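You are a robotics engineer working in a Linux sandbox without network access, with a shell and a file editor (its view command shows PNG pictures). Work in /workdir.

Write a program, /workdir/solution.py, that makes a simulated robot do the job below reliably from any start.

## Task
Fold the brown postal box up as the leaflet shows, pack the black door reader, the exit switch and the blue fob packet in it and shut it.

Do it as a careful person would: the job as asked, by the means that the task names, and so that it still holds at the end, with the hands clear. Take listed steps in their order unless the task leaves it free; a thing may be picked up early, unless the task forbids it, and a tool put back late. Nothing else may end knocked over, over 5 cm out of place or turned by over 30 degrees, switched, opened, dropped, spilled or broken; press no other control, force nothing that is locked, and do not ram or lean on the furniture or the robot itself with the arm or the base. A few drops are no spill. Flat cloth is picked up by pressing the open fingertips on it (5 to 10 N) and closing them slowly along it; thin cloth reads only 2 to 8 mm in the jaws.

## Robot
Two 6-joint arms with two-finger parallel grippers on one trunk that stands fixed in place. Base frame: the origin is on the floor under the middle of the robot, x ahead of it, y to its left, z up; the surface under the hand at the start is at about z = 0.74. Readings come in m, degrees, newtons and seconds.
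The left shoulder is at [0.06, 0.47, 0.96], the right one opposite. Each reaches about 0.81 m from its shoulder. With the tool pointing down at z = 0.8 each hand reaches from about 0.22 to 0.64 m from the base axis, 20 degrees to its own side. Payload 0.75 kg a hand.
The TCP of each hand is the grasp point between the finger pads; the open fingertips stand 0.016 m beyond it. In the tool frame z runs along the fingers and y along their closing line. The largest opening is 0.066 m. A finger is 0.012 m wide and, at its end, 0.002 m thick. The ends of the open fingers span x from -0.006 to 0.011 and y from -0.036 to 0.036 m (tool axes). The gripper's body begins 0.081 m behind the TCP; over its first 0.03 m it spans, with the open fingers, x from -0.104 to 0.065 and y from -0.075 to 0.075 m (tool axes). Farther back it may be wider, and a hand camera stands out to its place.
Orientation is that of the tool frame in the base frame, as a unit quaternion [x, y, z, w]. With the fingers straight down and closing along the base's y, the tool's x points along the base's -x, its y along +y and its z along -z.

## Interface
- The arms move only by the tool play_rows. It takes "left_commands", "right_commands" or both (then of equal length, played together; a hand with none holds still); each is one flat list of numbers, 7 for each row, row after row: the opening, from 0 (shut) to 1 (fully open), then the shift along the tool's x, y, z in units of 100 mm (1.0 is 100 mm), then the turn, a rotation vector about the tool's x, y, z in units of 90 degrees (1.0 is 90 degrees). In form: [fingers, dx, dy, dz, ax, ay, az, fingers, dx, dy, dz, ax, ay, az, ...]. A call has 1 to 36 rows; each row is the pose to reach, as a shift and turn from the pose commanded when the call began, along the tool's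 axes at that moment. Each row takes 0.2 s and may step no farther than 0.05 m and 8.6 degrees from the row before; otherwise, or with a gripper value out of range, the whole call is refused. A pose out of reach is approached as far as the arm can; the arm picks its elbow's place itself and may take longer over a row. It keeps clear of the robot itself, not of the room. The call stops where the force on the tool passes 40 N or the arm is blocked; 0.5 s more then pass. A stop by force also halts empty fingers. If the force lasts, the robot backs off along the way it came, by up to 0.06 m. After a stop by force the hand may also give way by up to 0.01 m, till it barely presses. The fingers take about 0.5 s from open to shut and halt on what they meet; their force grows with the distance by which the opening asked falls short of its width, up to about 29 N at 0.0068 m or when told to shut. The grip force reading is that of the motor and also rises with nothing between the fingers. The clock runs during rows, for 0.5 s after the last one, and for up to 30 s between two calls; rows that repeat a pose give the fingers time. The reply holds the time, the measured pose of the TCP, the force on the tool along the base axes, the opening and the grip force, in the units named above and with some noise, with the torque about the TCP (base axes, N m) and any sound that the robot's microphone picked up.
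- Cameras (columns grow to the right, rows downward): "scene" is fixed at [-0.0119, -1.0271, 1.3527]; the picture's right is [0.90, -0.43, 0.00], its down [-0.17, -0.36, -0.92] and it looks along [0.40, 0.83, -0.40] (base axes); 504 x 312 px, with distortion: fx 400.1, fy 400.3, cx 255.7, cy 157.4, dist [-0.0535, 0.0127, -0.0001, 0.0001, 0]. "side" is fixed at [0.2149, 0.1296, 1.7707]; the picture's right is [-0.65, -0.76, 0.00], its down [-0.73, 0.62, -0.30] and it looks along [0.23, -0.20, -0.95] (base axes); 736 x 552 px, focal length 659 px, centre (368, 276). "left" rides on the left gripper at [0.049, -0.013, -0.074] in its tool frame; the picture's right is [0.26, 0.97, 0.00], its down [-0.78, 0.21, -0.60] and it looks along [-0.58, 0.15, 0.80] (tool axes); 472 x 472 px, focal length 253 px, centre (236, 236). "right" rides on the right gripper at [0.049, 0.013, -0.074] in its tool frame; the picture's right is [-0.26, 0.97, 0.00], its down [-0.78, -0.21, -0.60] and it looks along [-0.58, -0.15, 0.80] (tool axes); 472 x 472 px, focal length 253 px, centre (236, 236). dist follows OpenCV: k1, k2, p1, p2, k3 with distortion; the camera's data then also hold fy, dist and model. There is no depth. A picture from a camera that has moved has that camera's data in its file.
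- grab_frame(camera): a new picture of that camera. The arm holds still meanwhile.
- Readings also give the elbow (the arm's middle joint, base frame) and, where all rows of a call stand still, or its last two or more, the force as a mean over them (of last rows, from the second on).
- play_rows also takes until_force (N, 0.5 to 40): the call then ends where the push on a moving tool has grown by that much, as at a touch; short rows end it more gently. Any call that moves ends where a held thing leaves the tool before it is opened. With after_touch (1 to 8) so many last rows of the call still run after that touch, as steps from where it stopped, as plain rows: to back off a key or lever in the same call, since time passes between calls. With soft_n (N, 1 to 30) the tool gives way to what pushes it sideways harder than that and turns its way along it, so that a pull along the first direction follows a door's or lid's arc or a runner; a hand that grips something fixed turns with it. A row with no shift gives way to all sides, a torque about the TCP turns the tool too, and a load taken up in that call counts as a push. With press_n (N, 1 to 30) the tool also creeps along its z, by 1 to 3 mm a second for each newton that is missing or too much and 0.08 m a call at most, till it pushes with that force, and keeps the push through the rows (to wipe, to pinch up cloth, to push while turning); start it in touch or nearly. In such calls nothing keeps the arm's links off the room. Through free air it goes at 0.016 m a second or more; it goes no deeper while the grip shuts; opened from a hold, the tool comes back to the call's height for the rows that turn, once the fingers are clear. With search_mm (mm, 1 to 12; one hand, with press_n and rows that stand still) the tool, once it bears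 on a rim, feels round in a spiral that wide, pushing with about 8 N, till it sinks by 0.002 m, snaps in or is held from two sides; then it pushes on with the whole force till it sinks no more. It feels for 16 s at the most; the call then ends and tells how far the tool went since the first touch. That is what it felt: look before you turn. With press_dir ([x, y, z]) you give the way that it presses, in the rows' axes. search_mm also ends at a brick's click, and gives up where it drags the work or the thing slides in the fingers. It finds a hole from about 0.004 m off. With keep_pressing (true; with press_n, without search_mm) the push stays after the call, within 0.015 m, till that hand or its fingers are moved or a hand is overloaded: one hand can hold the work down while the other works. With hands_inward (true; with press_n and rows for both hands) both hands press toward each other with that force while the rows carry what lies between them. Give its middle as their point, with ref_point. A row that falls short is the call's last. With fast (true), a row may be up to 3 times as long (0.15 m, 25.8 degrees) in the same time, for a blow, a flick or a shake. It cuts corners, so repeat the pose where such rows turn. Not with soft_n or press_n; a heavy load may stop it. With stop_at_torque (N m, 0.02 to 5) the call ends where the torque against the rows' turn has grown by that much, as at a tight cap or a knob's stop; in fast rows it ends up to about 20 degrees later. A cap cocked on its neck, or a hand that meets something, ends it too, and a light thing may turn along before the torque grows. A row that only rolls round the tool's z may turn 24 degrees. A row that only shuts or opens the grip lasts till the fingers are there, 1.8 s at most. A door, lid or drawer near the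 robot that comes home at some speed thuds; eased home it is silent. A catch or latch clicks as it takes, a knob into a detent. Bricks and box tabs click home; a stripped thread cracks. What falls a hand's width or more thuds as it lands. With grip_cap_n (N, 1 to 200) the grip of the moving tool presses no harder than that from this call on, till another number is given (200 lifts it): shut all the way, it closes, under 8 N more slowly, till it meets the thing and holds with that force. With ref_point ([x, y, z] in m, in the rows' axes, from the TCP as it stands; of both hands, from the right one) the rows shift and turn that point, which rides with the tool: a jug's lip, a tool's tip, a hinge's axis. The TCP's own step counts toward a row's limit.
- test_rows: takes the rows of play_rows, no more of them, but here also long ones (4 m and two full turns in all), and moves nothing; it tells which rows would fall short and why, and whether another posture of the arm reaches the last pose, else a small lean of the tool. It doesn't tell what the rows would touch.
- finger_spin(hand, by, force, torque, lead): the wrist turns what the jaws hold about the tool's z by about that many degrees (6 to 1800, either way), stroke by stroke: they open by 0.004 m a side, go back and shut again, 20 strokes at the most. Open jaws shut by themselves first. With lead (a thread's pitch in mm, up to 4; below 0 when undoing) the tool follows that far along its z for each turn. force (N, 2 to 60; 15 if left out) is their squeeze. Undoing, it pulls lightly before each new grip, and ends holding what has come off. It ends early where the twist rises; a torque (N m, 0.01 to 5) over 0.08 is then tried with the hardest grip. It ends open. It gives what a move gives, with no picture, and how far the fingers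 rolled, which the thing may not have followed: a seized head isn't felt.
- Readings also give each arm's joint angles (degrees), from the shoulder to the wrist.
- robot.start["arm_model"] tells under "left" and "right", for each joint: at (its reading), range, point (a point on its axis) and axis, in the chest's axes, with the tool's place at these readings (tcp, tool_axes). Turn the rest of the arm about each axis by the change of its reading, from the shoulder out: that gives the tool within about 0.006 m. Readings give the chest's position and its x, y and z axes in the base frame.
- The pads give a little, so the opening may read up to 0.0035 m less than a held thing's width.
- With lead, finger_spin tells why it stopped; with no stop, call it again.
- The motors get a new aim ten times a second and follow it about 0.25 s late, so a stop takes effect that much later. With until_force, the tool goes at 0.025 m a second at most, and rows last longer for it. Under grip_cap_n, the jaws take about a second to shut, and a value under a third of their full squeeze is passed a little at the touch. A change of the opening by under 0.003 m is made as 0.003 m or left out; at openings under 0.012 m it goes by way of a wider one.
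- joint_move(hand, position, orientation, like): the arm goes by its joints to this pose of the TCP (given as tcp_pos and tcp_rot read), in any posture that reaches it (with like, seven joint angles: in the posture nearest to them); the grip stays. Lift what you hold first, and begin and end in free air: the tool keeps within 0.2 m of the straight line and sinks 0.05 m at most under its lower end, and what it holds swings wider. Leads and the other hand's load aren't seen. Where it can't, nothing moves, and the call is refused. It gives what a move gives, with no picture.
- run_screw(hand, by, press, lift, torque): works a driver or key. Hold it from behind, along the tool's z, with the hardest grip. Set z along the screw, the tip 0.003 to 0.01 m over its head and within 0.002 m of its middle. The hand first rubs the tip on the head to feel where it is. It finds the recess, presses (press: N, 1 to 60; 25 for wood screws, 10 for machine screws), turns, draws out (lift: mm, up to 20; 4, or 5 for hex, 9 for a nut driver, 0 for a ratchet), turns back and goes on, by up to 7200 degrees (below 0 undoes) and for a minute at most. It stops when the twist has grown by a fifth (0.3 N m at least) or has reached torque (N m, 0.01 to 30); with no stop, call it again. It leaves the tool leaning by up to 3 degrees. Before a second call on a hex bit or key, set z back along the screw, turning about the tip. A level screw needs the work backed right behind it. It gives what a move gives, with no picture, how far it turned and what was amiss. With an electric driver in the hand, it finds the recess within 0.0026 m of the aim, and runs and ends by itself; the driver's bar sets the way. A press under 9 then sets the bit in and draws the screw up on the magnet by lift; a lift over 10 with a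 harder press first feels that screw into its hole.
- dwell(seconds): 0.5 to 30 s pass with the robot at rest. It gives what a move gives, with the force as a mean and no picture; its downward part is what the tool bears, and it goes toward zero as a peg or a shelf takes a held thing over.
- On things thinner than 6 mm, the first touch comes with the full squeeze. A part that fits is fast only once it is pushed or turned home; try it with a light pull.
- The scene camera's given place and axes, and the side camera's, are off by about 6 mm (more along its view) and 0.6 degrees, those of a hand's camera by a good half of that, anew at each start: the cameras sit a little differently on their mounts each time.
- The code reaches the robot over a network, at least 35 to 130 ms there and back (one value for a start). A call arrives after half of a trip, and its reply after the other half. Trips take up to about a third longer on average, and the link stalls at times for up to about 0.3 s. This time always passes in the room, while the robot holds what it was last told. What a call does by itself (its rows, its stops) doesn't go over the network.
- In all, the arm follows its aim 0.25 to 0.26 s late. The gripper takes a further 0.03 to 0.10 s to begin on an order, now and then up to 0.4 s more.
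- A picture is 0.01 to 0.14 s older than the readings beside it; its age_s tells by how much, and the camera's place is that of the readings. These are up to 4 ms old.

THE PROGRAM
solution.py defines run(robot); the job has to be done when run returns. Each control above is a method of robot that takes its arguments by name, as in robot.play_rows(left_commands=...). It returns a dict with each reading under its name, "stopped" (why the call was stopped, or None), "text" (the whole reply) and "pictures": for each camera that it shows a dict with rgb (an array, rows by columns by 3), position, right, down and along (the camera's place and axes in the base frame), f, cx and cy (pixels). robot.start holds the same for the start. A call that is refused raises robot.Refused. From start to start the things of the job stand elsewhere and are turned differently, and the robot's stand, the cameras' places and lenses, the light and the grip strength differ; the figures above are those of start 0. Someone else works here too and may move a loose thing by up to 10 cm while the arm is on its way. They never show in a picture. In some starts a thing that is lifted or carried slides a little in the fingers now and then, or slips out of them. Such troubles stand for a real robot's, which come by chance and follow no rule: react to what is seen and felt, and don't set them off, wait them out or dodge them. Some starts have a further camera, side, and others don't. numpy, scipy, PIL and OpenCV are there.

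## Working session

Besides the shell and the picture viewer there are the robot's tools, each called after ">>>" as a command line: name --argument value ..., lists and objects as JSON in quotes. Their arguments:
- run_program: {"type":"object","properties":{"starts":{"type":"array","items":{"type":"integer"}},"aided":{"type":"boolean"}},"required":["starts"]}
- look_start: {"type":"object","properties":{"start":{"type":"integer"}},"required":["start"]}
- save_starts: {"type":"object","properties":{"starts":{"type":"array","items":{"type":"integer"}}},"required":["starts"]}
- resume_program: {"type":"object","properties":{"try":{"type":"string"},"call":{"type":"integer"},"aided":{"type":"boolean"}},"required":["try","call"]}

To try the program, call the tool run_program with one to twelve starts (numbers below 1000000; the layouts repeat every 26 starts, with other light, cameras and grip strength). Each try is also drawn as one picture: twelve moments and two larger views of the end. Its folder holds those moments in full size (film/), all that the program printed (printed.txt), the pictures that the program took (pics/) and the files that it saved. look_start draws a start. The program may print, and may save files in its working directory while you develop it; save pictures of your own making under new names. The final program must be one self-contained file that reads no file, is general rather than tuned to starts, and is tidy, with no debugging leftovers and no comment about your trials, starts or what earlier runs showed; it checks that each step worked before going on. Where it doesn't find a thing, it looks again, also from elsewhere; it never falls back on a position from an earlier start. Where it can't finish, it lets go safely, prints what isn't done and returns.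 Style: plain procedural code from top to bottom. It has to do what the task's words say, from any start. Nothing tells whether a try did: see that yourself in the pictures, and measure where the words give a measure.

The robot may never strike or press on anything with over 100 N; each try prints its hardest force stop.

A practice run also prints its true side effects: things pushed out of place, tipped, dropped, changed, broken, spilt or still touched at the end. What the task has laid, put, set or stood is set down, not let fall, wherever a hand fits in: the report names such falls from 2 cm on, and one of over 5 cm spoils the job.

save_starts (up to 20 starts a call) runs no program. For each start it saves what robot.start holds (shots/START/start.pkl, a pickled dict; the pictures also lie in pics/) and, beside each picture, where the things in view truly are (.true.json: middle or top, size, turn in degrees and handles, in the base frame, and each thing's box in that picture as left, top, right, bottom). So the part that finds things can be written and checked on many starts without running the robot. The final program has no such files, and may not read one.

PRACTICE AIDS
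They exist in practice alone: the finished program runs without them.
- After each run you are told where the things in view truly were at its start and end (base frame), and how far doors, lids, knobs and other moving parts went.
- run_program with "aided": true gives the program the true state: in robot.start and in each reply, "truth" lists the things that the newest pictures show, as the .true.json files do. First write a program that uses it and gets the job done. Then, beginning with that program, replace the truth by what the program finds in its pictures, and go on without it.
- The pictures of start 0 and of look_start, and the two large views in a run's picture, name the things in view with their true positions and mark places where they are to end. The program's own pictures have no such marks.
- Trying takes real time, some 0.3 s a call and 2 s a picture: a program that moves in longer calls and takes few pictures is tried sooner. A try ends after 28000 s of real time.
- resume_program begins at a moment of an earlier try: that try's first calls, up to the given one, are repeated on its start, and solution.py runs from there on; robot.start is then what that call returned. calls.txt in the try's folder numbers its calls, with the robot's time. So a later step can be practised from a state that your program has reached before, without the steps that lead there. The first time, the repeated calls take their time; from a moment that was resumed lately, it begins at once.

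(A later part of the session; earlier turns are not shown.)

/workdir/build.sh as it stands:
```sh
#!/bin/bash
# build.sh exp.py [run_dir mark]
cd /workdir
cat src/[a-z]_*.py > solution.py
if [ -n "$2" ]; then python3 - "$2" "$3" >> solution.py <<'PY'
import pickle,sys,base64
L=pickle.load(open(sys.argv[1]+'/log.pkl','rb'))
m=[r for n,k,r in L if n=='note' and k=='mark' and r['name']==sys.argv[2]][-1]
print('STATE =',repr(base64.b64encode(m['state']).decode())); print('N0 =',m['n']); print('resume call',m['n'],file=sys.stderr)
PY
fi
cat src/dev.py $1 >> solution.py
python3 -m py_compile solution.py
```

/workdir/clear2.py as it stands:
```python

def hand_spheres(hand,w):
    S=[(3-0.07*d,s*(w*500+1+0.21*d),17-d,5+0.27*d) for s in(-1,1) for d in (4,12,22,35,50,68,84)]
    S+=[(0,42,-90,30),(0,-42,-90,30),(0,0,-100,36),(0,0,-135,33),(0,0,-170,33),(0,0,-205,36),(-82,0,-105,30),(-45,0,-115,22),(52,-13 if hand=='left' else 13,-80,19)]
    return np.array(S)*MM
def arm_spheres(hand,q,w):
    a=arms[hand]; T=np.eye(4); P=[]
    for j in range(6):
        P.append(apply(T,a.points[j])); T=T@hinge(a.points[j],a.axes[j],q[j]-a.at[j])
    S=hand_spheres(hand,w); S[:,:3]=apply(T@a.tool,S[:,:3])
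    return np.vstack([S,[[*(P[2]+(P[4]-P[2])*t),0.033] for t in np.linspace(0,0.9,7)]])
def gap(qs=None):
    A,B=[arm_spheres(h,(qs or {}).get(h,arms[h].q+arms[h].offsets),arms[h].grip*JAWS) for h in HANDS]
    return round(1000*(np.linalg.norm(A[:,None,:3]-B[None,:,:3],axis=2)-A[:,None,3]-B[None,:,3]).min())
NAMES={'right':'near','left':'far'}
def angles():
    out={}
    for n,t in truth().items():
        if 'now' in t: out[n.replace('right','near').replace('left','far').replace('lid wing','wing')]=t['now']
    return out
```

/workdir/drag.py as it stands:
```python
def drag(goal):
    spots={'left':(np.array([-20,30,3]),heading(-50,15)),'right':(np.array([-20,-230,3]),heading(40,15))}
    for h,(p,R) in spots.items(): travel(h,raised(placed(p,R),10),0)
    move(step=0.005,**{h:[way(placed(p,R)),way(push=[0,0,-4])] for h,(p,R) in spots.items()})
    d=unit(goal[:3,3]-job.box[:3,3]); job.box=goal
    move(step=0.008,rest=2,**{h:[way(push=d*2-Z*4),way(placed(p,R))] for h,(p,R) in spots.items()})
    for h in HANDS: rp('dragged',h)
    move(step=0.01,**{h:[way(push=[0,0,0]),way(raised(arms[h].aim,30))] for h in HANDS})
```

```bash
cd /workdir; for d in $(ls -d runs/* | tail -3); do echo $d; cat $d/out.txt; done
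```

```text
runs/030_start0
[12] left 52 [-1.9 -1.5  0. ] 126 0.55 [-0.  -0.2  0.2 -0.2 -0.3 -1.8] [-1.7 -1.9 -0.5] [ 0.3  0.2 -1.7] miss [2.7 3.4 3.6]
[13] Traceback (most recent call last):
  File "solution.py", line 676, in run
    main(L)
    ~~~~^^^
  File "solution.py", line 753, in main
    set_up_arms(robot.start); job.shots=[]; calib(); show('cal','left'); job.box=job.box
                                            ~~~~~^^
  File "solution.py", line 693, in calib
    move(**{h:way(frame(p,R))},rest=1)
    ~~~~^^^^^^^^^^^^^^^^^^^^^^^^^^^^^^
  File "solution.py", line 216, in move
    rows = plan_rows(paths, step)
  File "solution.py", line 171, in plan_rows
    raise Trouble(f'the {hand} hand cannot reach {arm.aim[:3, 3].round(3)}')
<run_path>.Trouble: the right hand cannot reach [ 0.4 -0.   0.9]

runs/030_start22
[12] left 52 [ 0.2 -1.1  0.1] 124 0.53 [ 0.3 -0.1  0.1 -0.3 -2.   1.8] [-0.5 -0.9  0.5] [ 5.9 -0.8 -2.6] miss [4.3 0.6 1.9]
[24] right 51 [ 0.8 -0.8  2.3] 129 0.6 [ 0.5  0.2  0.1 -1.4 -2.7 -1. ] [1.3 0.  2.2] [7.4 0.1 3.2] miss [-1.7  2.1  1.7]
[26] cal [457.4 150.1   0.2] {} t 43.7 gap 503
[30] dragged -20.5 29.0 2.9 | -20.5 29.0 2.9 | F 3 -1 4 g 24.3 [] 10 -4 1  
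[30] dragged -16.3 -232.8 2.6 | -16.3 -232.8 2.6 | F 3 1 5 g 25.6 [] 10 -4 1  
[31] moved [428.8 165.7   0. ] {} t 55.0 gap 120
[31] MARK moved
[38] press 80.0 0.8 3.3 | 144.8 0.4 0.1 | F -8 4 24 g 0.1 [0.0] 0 -1 2  
[39] squeeze 85.9 0.7 3.1 | 143.0 0.4 0.5 | F -1 2 23 g 7.7 [0.0] 4 -1 1  
[40] lifted 86.3 0.9 3.2 | 143.2 0.6 0.6 | F -6 4 34 g 9.3 [-0.0] 4 -1 1  
[41] lifted 86.1 1.3 3.2 | 142.8 1.1 5.6 | F 7 0 30 g 8.6 [6.1] 4 -1 1  
[42] lifted 86.1 1.5 3.2 | 141.3 1.2 12.9 | F 7 0 28 g 9.4 [15.2] 4 0 1  
[43] lifted 86.2 2.2 3.8 | 135.6 1.8 27.2 | F 8 2 31 g 9.8 [33.8] 4 0 1  
[47]  [427.5 164.9  -0.3] {'far side': 14.2} t 86.3 gap 142
[51] press -140.6 -1.1 -0.3 | -75.6 -0.4 2.8 | F -1 2 27 g 0.0 [0.0] 0 0 1  
[52] squeeze -140.4 -0.8 -0.2 | -77.4 -0.3 2.7 | F -2 3 32 g 7.8 [-0.0] -1 0 1  
[53] lifted -139.2 -1.0 0.2 | -79.1 -0.6 2.7 | F 0 1 0 g 0.4 [0.3] 1 0 2  stopped in row 4 (left hand): the force on the tool passed its limit at 40 N (the readings
[56]  [428.1 164.9  -0.3] {'far side': 14.2} t 104.2 gap 137
[62] press -0.7 123.0 3.5 | -1.4 188.6 0.0 | F -4 -1 31 g 0.1 [-0.0] 0 0 2  
[63] squeeze -0.7 130.5 2.8 | -1.5 188.4 -0.0 | F -5 3 34 g 7.5 [0.0] 1 3 2  
[64] lifted -0.6 131.4 2.8 | -1.5 186.7 -0.0 | F 0 0 3 g 0.0 [0.0] 1 4 2  stopped in row 4 (left hand): the force on the tool passed its limit at 42 N (the readings
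[67]  [429.3 168.8  -0.1] {'far side': 14.2} t 125.8 gap 315
[74] press 134.2 -219.2 -0.8 | 69.2 -220.0 1.9 | F -6 -3 25 g 0.0 [0.0] 0 -1 2  
[75] squeeze 131.4 -219.6 -0.6 | 75.4 -220.0 1.6 | F 2 0 23 g 9.1 [0.1] 4 -1 2  
[76] lifted 130.9 -219.1 -0.3 | 78.2 -219.8 1.9 | F 0 -1 1 g 0.9 [0.9] 3 -1 2  stopped in row 4 (right hand): the force on the tool passed its limit at 44 N (the reading
[79]  [432.1 168.    0.1] {'far side': 14.2} t 148.3 gap 325
[83] press -65.5 -219.6 3.4 | -131.1 -219.0 0.3 | F 1 -2 27 g 0.0 [0.0] 0 0 2  
[84] squeeze -69.6 -219.0 3.2 | -130.0 -218.7 0.3 | F -4 -5 27 g 9.6 [0.0] -3 0 2  
[85] lifted -69.4 -219.1 3.1 | -129.9 -218.8 0.5 | F -6 -6 36 g 8.5 [0.2] -3 0 2  
[86] lifted -69.6 -219.1 2.9 | -129.8 -218.8 4.6 | F -7 -4 34 g 8.1 [6.4] -3 0 2  
[87] lifted -69.7 -219.2 2.9 | -128.6 -218.7 10.8 | F -9 -5 31 g 8.3 [15.7] -3 0 2  
[88] lifted -69.6 -218.6 2.9 | -123.2 -218.3 22.7 | F -12 -4 32 g 9.8 [35.1] -3 0 2  
[92]  [431.8 169.8  -0.1] {'far side': 14.2, 'near wing': 15.3} t 173.7 gap 220
[98] press 0.9 -325.3 -0.6 | 0.5 -260.1 2.7 | F -2 0 25 g 0.0 [0.1] 0 -1 2  
[99] squeeze 1.0 -325.0 -0.5 | 0.9 -266.5 2.1 | F -3 -4 31 g 8.3 [0.1] 0 -3 2  
[100] lifted 1.3 -324.3 -0.4 | 1.2 -267.3 2.0 | F 0 -1 3 g 2.5 [0.6] 0 -3 2  stopped in row 4 (right hand): the force on the tool passed its limit at 40 N (the reading
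[103]  [431.8 170.8   0. ] {'far side': 14.2, 'near wing': 15.3} t 195.0 gap 346
runs/030_start4
[12] left 52 [0.1 2.2 3.3] 128 0.51 [-0.5 -0.5  0.5  2.2  0.2  2.6] [0.2 2.3 3.1] [-3.7 -2.9 -1.8] miss [ 2.5 -0.7  1.6]
[24] right 52 [-0.5 -4.8  1.2] 131 0.54 [ 0.2 -0.2  0.4 -0.4 -0.4 -1.8] [-0.9 -4.3  1.5] [-1.6 -1.5  3.7] miss [-3.5  3.4  3.8]
[26] cal [348.4  98.5   0.2] {} t 45.5 gap 507
[30] dragged -22.3 28.5 2.4 | -22.3 28.5 2.4 | F -4 0 8 g 25.6 [] -9 -8 1  
[30] dragged -16.7 -233.5 2.8 | -16.7 -233.5 2.8 | F -5 -5 11 g 25.6 [] -9 -8 1  
[31] moved [411.9 151.7   0.2] {} t 58.1 gap 122
[31] MARK moved
[34] press 79.4 -0.1 3.8 | 144.1 -0.2 0.2 | F -7 4 28 g 0.0 [0.0] 0 0 2  
[35] squeeze 88.6 -0.0 3.1 | 143.3 0.0 0.6 | F 2 0 24 g 7.9 [-0.0] 3 0 1  
[36] lifted 92.0 -0.3 3.4 | 142.8 -0.3 1.0 | F -1 1 1 g 0.8 [0.4] 2 0 1  stopped in row 4 (left hand): the force on the tool passed its limit at 42 N (the readings
[39]  [414.1 151.7   0.2] {} t 76.4 gap 153
[44] press -144.4 -0.4 -0.9 | -79.3 -0.1 2.2 | F 2 0 27 g 0.0 [0.0] 0 0 1  
[45] squeeze -141.4 -0.3 -0.6 | -83.5 -0.3 2.3 | F -2 2 29 g 9.4 [0.0] -3 0 1  
[46] lifted -141.4 -0.4 -0.2 | -85.1 -0.7 2.5 | F -2 1 4 g 3.6 [0.3] -3 0 1  stopped in row 4 (left hand): the force on the tool passed its limit at 45 N (the readings
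[49]  [412.  151.7   0.2] {} t 94.8 gap 139
[53] press -0.4 122.5 3.1 | -0.3 187.7 -0.4 | F -1 -1 29 g 0.1 [-0.0] 0 0 1  
[54] squeeze -0.1 130.2 2.4 | -0.3 187.8 -0.4 | F -3 3 31 g 8.1 [-0.0] 0 2 2  
[55] lifted -0.5 132.1 2.9 | -0.6 186.8 0.1 | F 0 1 2 g 2.5 [0.0] 0 3 2  stopped in row 4 (left hand): the force on the tool passed its limit at 42 N (the readings
[58]  [412.3 154.5   0.4] {} t 114.9 gap 316
[65] press 133.3 -219.1 -0.5 | 67.8 -219.9 2.1 | F -6 -5 23 g 0.2 [0.0] 0 -1 2  
[66] squeeze 131.1 -219.1 -0.3 | 73.9 -219.9 2.0 | F -2 -3 22 g 7.9 [0.1] 3 -1 2  
[67] lifted 131.2 -219.0 -0.4 | 74.4 -219.9 1.7 | F -2 -5 38 g 10.1 [0.1] 3 -1 2  
[68] lifted 130.9 -218.9 4.1 | 74.1 -219.8 2.0 | F 7 3 29 g 8.7 [6.3] 3 -1 2  
[69] lifted 115.5 -218.2 8.3 | 74.4 -219.7 2.3 | F -3 -6 33 g 0.8 [0.2] 3 -1 2  
[70] lifted 83.2 -216.7 4.9 | 77.3 -217.2 2.7 | F -7 -9 30 g 0.0 [0.2] 5 1 2  
[73]  [410.3 156.5  -0.1] {} t 144.7 gap 296
[78] press -65.5 -219.3 2.9 | -131.1 -219.3 -0.3 | F 0 -4 27 g 0.0 [0.1] 0 -1 2  
[79] squeeze -69.1 -219.1 2.6 | -129.8 -219.1 -0.2 | F -4 -6 30 g 8.0 [0.1] -3 0 2  
[80] lifted -70.7 -218.8 2.8 | -129.1 -218.7 0.4 | F -1 -1 3 g 2.1 [0.7] -2 0 2  stopped in row 4 (right hand): the force on the tool passed its limit at 40 N (the reading
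[83]  [409.5 157.5  -0. ] {} t 163.8 gap 222
[87] press -0.2 -326.5 -0.3 | -0.3 -261.0 3.0 | F 0 2 28 g 0.1 [0.1] 0 -1 2  
[88] squeeze -0.3 -326.0 -0.5 | -0.3 -268.1 2.0 | F -2 -2 33 g 9.5 [0.1] 1 -5 2  
[89] lifted -0.0 -325.2 -0.0 | 0.1 -269.2 2.5 | F -1 -1 3 g 2.4 [0.4] 0 -4 2  stopped in row 4 (right hand): the force on the tool passed its limit at 41 N (the reading
[92]  [409.1 155.5   0.2] {} t 183.7 gap 354
```

```bash
cd /workdir && ls && ls src && wc -l src/* && cat go.sh
```

```text
__pycache__
aid.py
an1.py
an2.py
an3.py
an4.py
an5.py
an6.py
an7.py
base.py
build.sh
cal.py
clear.py
clear2.py
dev.py
drag.py
e1.py
e10.py
e11.py
e12.py
e13.py
e14.py
e15.py
e16.py
e17.py
e2.py
e3.py
e4.py
e5.py
e6.py
e7.py
e8.py
e9.py
fit0.py
go.sh
kin0.py
lib.py
mv0.py
pics
runs
shots
solution.py
span.py
src
start0
vis.py
a_base.py
b_arm.py
c_move.py
d_see.py
dev.py
e_blank.py
f_panels.py
g_moves.py
   81 src/a_base.py
   48 src/b_arm.py
  123 src/c_move.py
  123 src/d_see.py
   34 src/dev.py
   89 src/e_blank.py
   22 src/f_panels.py
  160 src/g_moves.py
  680 total
#!/bin/bash
# go.sh exp.py run mark
sed -n '1,/^TIP=/p' cal.py | cat - clear2.py aid.py drag.py $1 > /tmp/e.py; ./build.sh /tmp/e.py $2 $3; date
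```

```bash
cd /workdir && cat src/a_base.py src/b_arm.py src/c_move.py
```

```text
from types import SimpleNamespace

import cv2
import numpy as np
from scipy.spatial.transform import Rotation

HANDS = ('left', 'right')
JOINTS = [0, 1, 3, 4, 5, 6]
DOWN = np.diag([-1.0, 1.0, -1.0])
MM = 0.001
TABLE = 0.74
CARD = 3 * MM
JAWS = 0.066

job = SimpleNamespace()
arms = {}


class Trouble(Exception):
    """A step of the job could not be done."""


# ---------------------------------------------------------------- geometry

def turn(vector):
    return cv2.Rodrigues(np.array(vector, float))[0]


def rotvec(R):
    return Rotation.from_matrix(R).as_rotvec()


def rot(axis, degrees):
    return turn(np.eye(3)['xyz'.index(axis)] * np.radians(degrees))


def frame(p=(0, 0, 0), R=np.eye(3)):
    T = np.eye(4)
    T[:3, :3], T[:3, 3] = R, p
    return T


def inv(T):
    return frame(-T[:3, :3].T @ T[:3, 3], T[:3, :3].T)


def apply(T, points):
    return np.asarray(points, float) @ T[:3, :3].T + T[:3, 3]


def nudge(twist):
    return frame(twist[:3], turn(twist[3:]))


def twist_of(T):
    return np.r_[T[:3, 3], rotvec(T[:3, :3])]


def hinge(point, axis, radians):
    R = turn(np.asarray(axis, float) * radians)
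    return frame(point - R @ point, R)


def blend(A, B, share):
    R = A[:3, :3] @ turn(share * rotvec(A[:3, :3].T @ B[:3, :3]))
    return frame(A[:3, 3] + share * (B[:3, 3] - A[:3, 3]), R)


def unit(v):
    v = np.asarray(v, float)
    return v / np.linalg.norm(v, axis=-1, keepdims=True)


def squared_up(R):
    u, _, v = np.linalg.svd(R)
    return u @ v


def cross(a, b):
    return a[..., [1, 2, 0]] * b[..., [2, 0, 1]] - a[..., [2, 0, 1]] * b[..., [1, 2, 0]]


# ---------------------------------------------------------------- arms

def set_up_arms(start):
    for hand in HANDS:
        model, chest = start['arm_model'][hand], np.array(start['chest position'])
        arms[hand] = SimpleNamespace(
            at=np.radians(model['at'])[JOINTS], limits=np.radians(model['range'])[JOINTS],
            points=np.array(model['point'])[JOINTS] + chest, axes=unit(np.array(model['axis'])[JOINTS]),
            tool=frame(model['tcp'] + chest, squared_up(np.transpose(model['tool_axes']))),
            offsets=np.zeros(6), mount=np.zeros(6), grip=start[hand + '_grip_width'] / JAWS, bias=np.zeros(6))
    take_readings(start)
    for arm in arms.values():
        aim_at_reading(arm)


def forward(arm, q):
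    """Tool pose and Jacobian at these joint angles."""
    T, points, axes = np.eye(4), np.empty((6, 3)), np.empty((6, 3))
    for j in range(6):
        points[j], axes[j] = apply(T, arm.points[j]), T[:3, :3] @ arm.axes[j]
        T = T @ hinge(arm.points[j], arm.axes[j], q[j] - arm.at[j])
    T = T @ arm.tool
    return T, np.vstack([cross(axes, T[:3, 3] - points).T, axes.T])


def solve(arm, T, q):
    """Joint angles near q that give the pose T, and the error that is left."""
    for _ in range(25):
        reached, J = forward(arm, q)
        error = np.r_[T[:3, 3] - reached[:3, 3], rotvec(T[:3, :3] @ reached[:3, :3].T)]
        if np.abs(error).max() < 2e-5:
            break
        step = np.linalg.solve(J.T @ J + 1e-6 * np.eye(6), J.T @ error)
        q = q + step * min(1, 0.4 / np.abs(step).max())
    return q, np.abs(error).max()


def take_readings(reply):
    job.reply = reply
    for hand, arm in arms.items():
        arm.read = frame(reply[hand + '_tcp_pos'], Rotation.from_quat(reply[hand + '_tcp_rot']).as_matrix())
        arm.q = np.radians(reply[hand + '_joint angles'])[JOINTS]
        reached, J = forward(arm, arm.q)
        arm.q[:3] += np.linalg.solve(J[:3, :3], arm.read[:3, 3] - reached[:3, 3])
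        arm.pose = forward(arm, arm.q + arm.offsets)[0]
        arm.width = reply[hand + '_grip_width']
        arm.force = np.array(reply[hand + '_wrist_force'])

DEADBAND = np.radians([0.33, 0.6, 0.35, 0.12, 0.12, 0.12])
STIFFNESS = np.array([62.0, 180.0, 220.0, 60.0, 100.0, 15.0])


def command_for(arm, q, push):
    """The joint command that brings a soft joint with friction to q while the tool pushes with a force."""
    moving = np.abs(q - arm.turned_at) > np.radians(0.08)
    arm.heading = np.where(moving, np.sign(q - arm.turned_at), arm.heading)
    arm.turned_at = np.where(moving, q, arm.turned_at)
    load = forward(arm, q)[1].T @ push / STIFFNESS if np.any(push) else 0
    return q + arm.bias + DEADBAND * arm.heading + load


def way(T=None, grip=None, push=None):
    """A waypoint: true tool pose, opening in m and the force to push with. What is left out stays."""
    return SimpleNamespace(T=T, grip=grip, push=None if push is None else np.r_[push, 0, 0, 0][:6])


def plan_rows(paths, step):
    rows = {hand: [] for hand in paths}
    for i in range(max(len(path) for path in paths.values())):
        legs, count = {}, 1
        for hand, path in paths.items():
            arm, goal = arms[hand], path[min(i, len(path) - 1)]
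            legs[hand] = [(arm.aim, arm.aim if goal.T is None else goal.T),
                          (arm.grip, arm.grip if goal.grip is None else goal.grip / JAWS),
                          (arm.push, arm.push if goal.push is None else np.array(goal.push, float))]
            change = twist_of(inv(arm.aim) @ legs[hand][0][1])
            count = max(count, np.linalg.norm(change[:3]) / step,
                        np.degrees(np.linalg.norm(change[3:])) / min(6, step * 600),
                        np.linalg.norm(arm.push - legs[hand][2][1]) / 3)
        count = int(np.ceil(count - 1e-6))
        for hand, (poses, grips, pushes) in legs.items():
            arm = arms[hand]
            for share in np.arange(1, count + 1) / count:
                arm.aim = blend(*poses, share)
                arm.grip = grips[0] + share * (grips[1] - grips[0])
                arm.push = pushes[0] + share * (pushes[1] - pushes[0])
                q, error = solve(arm, arm.aim, arm.aim_q + arm.offsets)
                if error > 1e-3:
                    raise Trouble(f'the {hand} hand cannot reach {arm.aim[:3, 3].round(3)}')
                arm.aim_q = q - arm.offsets
                rows[hand].append((forward(arm, command_for(arm, arm.aim_q, arm.push))[0], arm.grip))
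    return rows


def send(rows, **options):
    """Plays rows of (commanded pose, opening), split so that they keep within the limits of a call."""
    fine = {hand: [] for hand in rows}
    last = {hand: arms[hand].sent for hand in rows}
    for i in range(len(next(iter(rows.values())))):
        changes = [twist_of(inv(last[hand]) @ rows[hand][i][0]) for hand in rows]
        count = 1 + int(max(max(np.linalg.norm(c[:3]) / 0.045, np.linalg.norm(c[3:]) / 0.135) for c in changes))
        for hand in rows:
            T, grip = rows[hand][i]
            fine[hand] += [(blend(last[hand], T, (k + 1) / count), grip) for k in range(count)]
            last[hand] = T
    while next(iter(fine.values())):
        count = min(36, len(next(iter(fine.values()))))
        for hand in fine:
            turns = [np.linalg.norm(twist_of(inv(arms[hand].sent) @ T)[3:]) for T, _ in fine[hand][:count]]
            count = next((k for k, angle in enumerate(turns) if angle > 2), count)
        commands = {}
        for hand in fine:
            flat, back = [], inv(arms[hand].sent)
            for T, grip in fine[hand][:count]:
                change = twist_of(back @ T)
                flat += [np.clip(grip, 0, 1), *change[:3] * 10, *change[3:] / (np.pi / 2)]
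            commands[hand + '_commands'] = [float(v) for v in flat]
            arms[hand].sent, fine[hand] = T, fine[hand][count:]
        take_readings(job.robot.play_rows(**commands, **options))
        if job.reply['stopped']:
            for hand in rows:
                aim_at_reading(arms[hand])
            return


def aim_at_reading(arm):
    arm.sent, arm.aim, arm.aim_q, arm.turned_at = arm.read, arm.pose, arm.q.copy(), arm.q.copy()
    arm.heading, arm.push = np.zeros(6), np.zeros(6)


def move(step=0.03, rest=0, options=None, **paths):
    """Moves one hand or both through their waypoints, in step."""
    paths = {hand: path if isinstance(path, list) else [path] for hand, path in paths.items()}
    rows = plan_rows(paths, step)
    send({hand: steps + steps[-1:] * rest for hand, steps in rows.items()}, **(options or {}))


def miss(hand):
    arm = arms[hand]
    return np.r_[arm.aim[:3, 3] - arm.pose[:3, 3], rotvec(arm.aim[:3, :3] @ arm.pose[:3, :3].T)]


def learn(hand, gain=0.7, free=()):
    """Takes the hand's miss into its joint bias, except along the directions left free."""
    arm, error = arms[hand], miss(hand)
    for direction in free:
        error[:3] -= unit(direction) * (error[:3] @ unit(direction))
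    J = forward(arm, arm.q + arm.offsets)[1]
    change = np.linalg.solve(J.T @ J + 1e-5 * np.eye(6), J.T @ error)
    arm.bias = np.clip(arm.bias + gain * change, -0.1, 0.1)
    arm.heading = np.where(np.abs(change) > np.radians(0.1), np.sign(change), arm.heading)
    return np.linalg.norm(error[:3]) + 0.03 * np.linalg.norm(error[3:])


def settle(*hands, within=1.3 * MM, tries=4, free=()):
    """Corrects the command until the hands stand where they are meant to."""
    for _ in range(tries):
        off = []
        for hand in hands:
            arm = arms[hand]
            before = arm.bias, arm.heading
            if learn(hand, free=free) > within:
                off.append(hand)
            else:
                arm.bias, arm.heading = before
        if not off:
            return True
        move(**{hand: way() for hand in off})
    return False
```

```bash
cd /workdir && cat src/d_see.py src/e_blank.py src/f_panels.py
```

```text
# ---------------------------------------------------------------- cameras

def camera_pose(picture):
    return frame(picture['position'], squared_up(np.transpose([picture['right'], picture['down'], picture['along']])))


def shot_of(picture, hand=None):
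    """A picture together with what is needed to tell where its camera truly was."""
    shot = SimpleNamespace(rgb=picture['rgb'].astype(np.float32), hand=hand, given=camera_pose(picture),
                           f=picture['f'], centre=np.array([picture['cx'], picture['cy']]),
                           dist=picture.get('dist', np.zeros(5)))
    if hand:
        arm = arms[hand]
        shot.q, shot.width = arm.q.copy(), arm.width
        shot.on_tool = inv(forward(arm, arm.q)[0]) @ shot.given
    return shot


def look(camera):
    picture = job.robot.grab_frame(camera=camera)['pictures'][camera]
    return shot_of(picture, camera if camera in HANDS else None)


def camera_of(shot):
    if not shot.hand:
        return shot.given
    arm = arms[shot.hand]
    return forward(arm, shot.q + arm.offsets)[0] @ shot.on_tool @ nudge(arm.mount)


def pixels(shot, points):
    """Pixel places of points given in the camera's axes."""
    flat = points[..., :2] / np.maximum(points[..., 2:], 1e-3)
    r2 = np.minimum((flat ** 2).sum(-1, keepdims=True), 2)
    return shot.centre + shot.f * flat * (1 + shot.dist[0] * r2 + shot.dist[1] * r2 ** 2)


def sample(image, places):
    """The image's values at these pixel places; NaN outside it."""
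    flat = (places - 0.5).astype(np.float32).reshape(-1, 2)
    grid = np.vstack([flat, np.zeros((-len(flat) % 512 + 512, 2), np.float32)]).reshape(-1, 512, 2)
    values = cv2.remap(image, grid[..., 0], grid[..., 1], cv2.INTER_LINEAR, borderValue=(np.nan,) * 4)
    return values.reshape(-1, *image.shape[2:])[:len(flat)].reshape(places.shape[:-1] + image.shape[2:])


def edge_normals(shot, points, along, outward):
    """Pixel places of edge points and the edges' outward normals in the picture."""
    at = pixels(shot, points)
    tangent = pixels(shot, points + along * 1e-3) - at
    normal = unit(tangent[:, ::-1] * [1, -1] + 1e-9)
    sign = np.sign(((pixels(shot, points + outward * 1e-3) - at) * normal).sum(1))
    return at, normal * np.where(sign < 0, -1, 1)[:, None]


def find_steps(image, at, normal, reach):
    """Along each normal, the offset at which the image falls most, and by how much."""
    steps = np.arange(-reach - 1.5, reach + 1.6, 0.5)
    values = sample(image, at[:, None] + steps[None, :, None] * normal[:, None])
    fall, steps = np.nan_to_num(values[:, :-4] - values[:, 4:]), steps[2:-2]
    best = 1 + np.argmax((fall * (1 - 0.3 * np.abs(steps) / reach))[:, 1:-1], 1)
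    a, b, c = (fall[np.arange(len(best)), best + k] for k in (-1, 0, 1))
    offset = steps[best] + 0.5 * np.clip(0.5 * (a - c) / np.minimum(a - 2 * b + c, -1e-9), -1, 1)
    return offset, np.where((a > 0) & (c > 0), b, 0)


def pixel_rates(shot, points, normal):
    """How far edge points move along their normals in the picture when they shift in the camera's axes."""
    depth = points[:, 2:]
    return shot.f / depth * np.c_[normal, -(normal * points[:, :2]).sum(1) / depth[:, 0]]


def robust_step(J, offset, prior, pull, scale):
    """Least squares that discounts outliers; gives the step and the weights."""
    step = np.zeros(J.shape[1])
    for share in (4, 2, 1.5, 1, 1, 1):
        weight = 1 / (1 + ((offset - J @ step) / (scale * share)) ** 2) ** 2
        step = np.linalg.solve((J.T * weight) @ J / scale ** 2 + prior, (J.T * weight) @ offset / scale ** 2 + pull)
    return step, weight


def fit_camera(shot, image, camera, edges, reaches, least, spread):
    """Fits the camera's pose to model edges. Gives the pose, its information matrix and the points that fit."""
    first, prior = camera, np.diag(1 / np.square(spread))
    for reach in reaches:
        points, along, outward = edges(camera, reach)
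        back = inv(camera)
        points, along, outward = apply(back, points), along @ back[:3, :3].T, outward @ back[:3, :3].T
        at, normal = edge_normals(shot, points, along, outward)
        offset, strength = find_steps(image, at, normal, reach)
        seen = (strength > least) & (points[:, 2] > 0.03)
        rates = pixel_rates(shot, points[seen], normal[seen])
        J = -np.c_[rates, cross(points[seen], rates)]
        scale = 0.5 + reach / 8
        step, weight = robust_step(J, offset[seen], prior, prior @ twist_of(inv(camera) @ first), scale)
        camera = camera @ nudge(step)
    return camera, (J.T * weight) @ J / scale ** 2, int((weight > 0.3).sum())


def finger_edges(width):
    near, far = np.array([8.1, 0.8, 18.4]) * MM, np.array([-1.9, 0.45, 17.4]) * MM
    lines = [(near, near + np.array([5.3, 10.5, -25]) * MM, [1, 0.3, 0.6], np.linspace(0.1, 1, 10)),
             (near, far, [0, -1, 1], np.linspace(0.25, 0.75, 6)),
             (far, far + np.array([-8.8, 2.3, -25]) * MM, [0, -1, 0], np.linspace(0.1, 1, 10))]
    rows = [((a + (b - a) * share + [0, width / 2, 0]) * mirror, unit(b - a) * mirror, unit(out) * mirror)
            for mirror in np.array([[1, 1, 1], [1, -1, 1]]) for a, b, out, shares in lines for share in shares]
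    return [np.array(column) for column in zip(*rows)]


def brightness(shot):
    return cv2.GaussianBlur(shot.rgb.max(2), (0, 0), 0.7)


def sight_fingers(shot):
    """Where the camera sits on the tool, by the open fingertips in its picture."""
    light = brightness(shot)
    image = -np.minimum(light / np.percentile(light, 80), 0.9)
    edges = finger_edges(shot.width)
    camera, information, count = fit_camera(
        shot, image, shot.on_tool @ nudge(arms[shot.hand].mount), lambda camera, reach: edges,
        (20, 12, 6, 3, 2), 0.12, [0.004] * 3 + [0.007] * 3)
    return twist_of(inv(shot.on_tool) @ camera), information, count


# ---------------------------------------------------------------- the flat blank

OUTLINE = [(0, 183), (33, 183), (35, 186), (65, 186), (67, 183), (86, 183), (88.5, 136), (88.5, 129.5), (92.5, 129.5),
           (92.5, 138.5), (127, 138.5), (138, 118), (138, 78.5), (139.5, 78.5), (139.5, -78.5), (138, -78.5),
           (138, -113), (127, -133.5), (90, -133.5), (90, -136), (98, -139), (110, -150), (120, -165), (127.5, -180),
           (127.5, -260.5), (88, -275), (88, -282.5), (82, -283), (71, -322), (0, -322)]
SLOT = [(69, 72.5), (69, 78), (31.5, 78), (31.5, 72.5), (69, 72.5)]


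def points_along(corners, spacing=4.0):
    """Points along the longer sides of a clockwise polygon (mm), with their directions and outward normals."""
    rows = []
    for a, b in zip(np.array(corners[:-1], float), np.array(corners[1:], float)):
        length, (dx, dy) = np.linalg.norm(b - a), unit(b - a)
        if length > 10:
            for s in np.linspace(4, length - 4, int(length / spacing)):
                rows.append(((a[0] + dx * s) * MM, (a[1] + dy * s) * MM, 0, dx, dy, 0, -dy, dx, 0))
    return np.array(rows).reshape(-1, 3, 3)


def blank_edges(camera, reach):
    rows = points_along(OUTLINE)
    if reach < 8:
        rows = np.vstack([rows, points_along(SLOT)])
    points, along, outward = np.vstack([rows, rows * [-1, 1, 1]]).transpose(1, 0, 2)
    points[:, 2] = np.where(((camera[:3, 3] - points) * outward).sum(1) > 0, 0, CARD)
    return points, along, outward


def brownness(shot):
    """High on card, low on the table's top, NaN on the robot's dark parts."""
    light = brightness(shot)
    level = np.percentile(light, 80)
    image = cv2.GaussianBlur((shot.rgb[..., 0] - shot.rgb[..., 1]) / level, (0, 0), 0.7)
    image[cv2.dilate((light < 0.4 * level).astype(np.uint8), np.ones((5, 5), np.uint8)) > 0] = np.nan
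    return image


def sight_blank(shot, reaches):
    camera, information, count = fit_camera(
        shot, brownness(shot), inv(job.box) @ camera_of(shot), blank_edges, reaches, 0.1,
        np.array([0.001] * 3 + [0.004] * 3) * reaches[0])
    return SimpleNamespace(hand=shot.hand, q=shot.q, on_tool=shot.on_tool, camera=camera,
                           information=information, count=count)


def box_frame(x, y, yaw):
    return frame([x, y, TABLE], turn([0, 0, yaw]))


def place_of(T):
    return np.array([T[0, 3], T[1, 3], np.arctan2(T[1, 0], T[0, 0])])


def root_of(information, noise):
    """Square root of an information matrix after this much more noise."""
    blurred = np.linalg.solve(np.eye(6) + information @ np.diag(np.square(noise)), information)
    values, vectors = np.linalg.eigh((blurred + blurred.T) / 2)
    return (vectors * np.sqrt(np.maximum(values, 0))).T


def calibrate(sights, fingers, rough):
    """Fits the joints' zero errors, the hand cameras' mounts and the blank's place to all sights of it."""
    roots = [root_of(s.information, [0.6 * MM] * 3 + [0.002] * 3) for s in sights]
    finger_roots = [root_of(information, [0.4 * MM] * 3 + [0.005] * 3) for _, _, information in fingers]
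    spread = np.tile([0.02, 0.015, 0.015, 0.04, 0.04, 0.05] + [0.003] * 3 + [0.005] * 3, 2)

    def errors(values):
        job.box = box_frame(*values[24:])
        for hand, part in zip(HANDS, values[:24].reshape(2, 12)):
            arms[hand].offsets, arms[hand].mount = part[:6], part[6:]
        parts = [values[:24] / spread, (values[24:] - rough) / [0.01, 0.01, 0.03]]
        parts += [root @ twist_of(inv(job.box @ s.camera) @ camera_of(s)) for s, root in zip(sights, roots)]
        parts += [root @ (arms[hand].mount - mount) for (hand, mount, _), root in zip(fingers, finger_roots)]
        return np.concatenate(parts)

    values = np.concatenate([np.r_[arms[hand].offsets, arms[hand].mount] for hand in HANDS] + [place_of(job.box)])
    for _ in range(3):
        error = errors(values)
        J = np.transpose([(errors(values + 1e-6 * e) - error) / 1e-6 for e in np.eye(27)])
        weight = np.r_[np.ones(27), 1 / (1 + (error[27:] / max(3, 3 * np.median(np.abs(error[27:])))) ** 2)]
        values = values - np.linalg.solve((J.T * weight) @ J, (J.T * weight) @ error)
    error = errors(values)
    take_readings(job.reply)
    for arm in arms.values():
        arm.aim = forward(arm, arm.aim_q + arm.offsets)[0]
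    return np.sqrt(np.mean(error[27:] ** 2))


# ---------------------------------------------------------------- the box's panels

X, Y, Z = np.eye(3)
CREASES = {  # panel: parent, middle of its crease on the flat blank (mm), direction in which it reaches out
    'near side': ('base', (-91.5, 0), -X), 'far side': ('base', (91.5, 0), X),
    'near front ear': ('near side', (-116.5, 78.5), Y), 'far front ear': ('far side', (116.5, 78.5), Y),
    'near back ear': ('near side', (-116.5, -78.5), -Y), 'far back ear': ('far side', (116.5, -78.5), -Y),
    'front wall': ('base', (0, 81.5), Y), 'wall top': ('front wall', (0, 129), Y),
    'inner wall': ('wall top', (0, 136), Y), 'back wall': ('base', (0, -81.5), -Y),
    'lid': ('back wall', (0, -130), -Y), 'lid flap': ('lid', (0, -283), -Y),
    'near wing': ('lid', (-87, -208), -X), 'far wing': ('lid', (87, -208), X)}


def folded(panel, angles):
    """Takes a panel's points from the flat blank to where these fold angles (degrees) put them."""
    if panel == 'base':
        return np.eye(4)
    parent, middle, out = CREASES[panel]
    crease = np.array([*middle, 1.5]) * MM
    return folded(parent, angles) @ hinge(crease, cross(out, Z), np.radians(angles.get(panel, 0)))
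```

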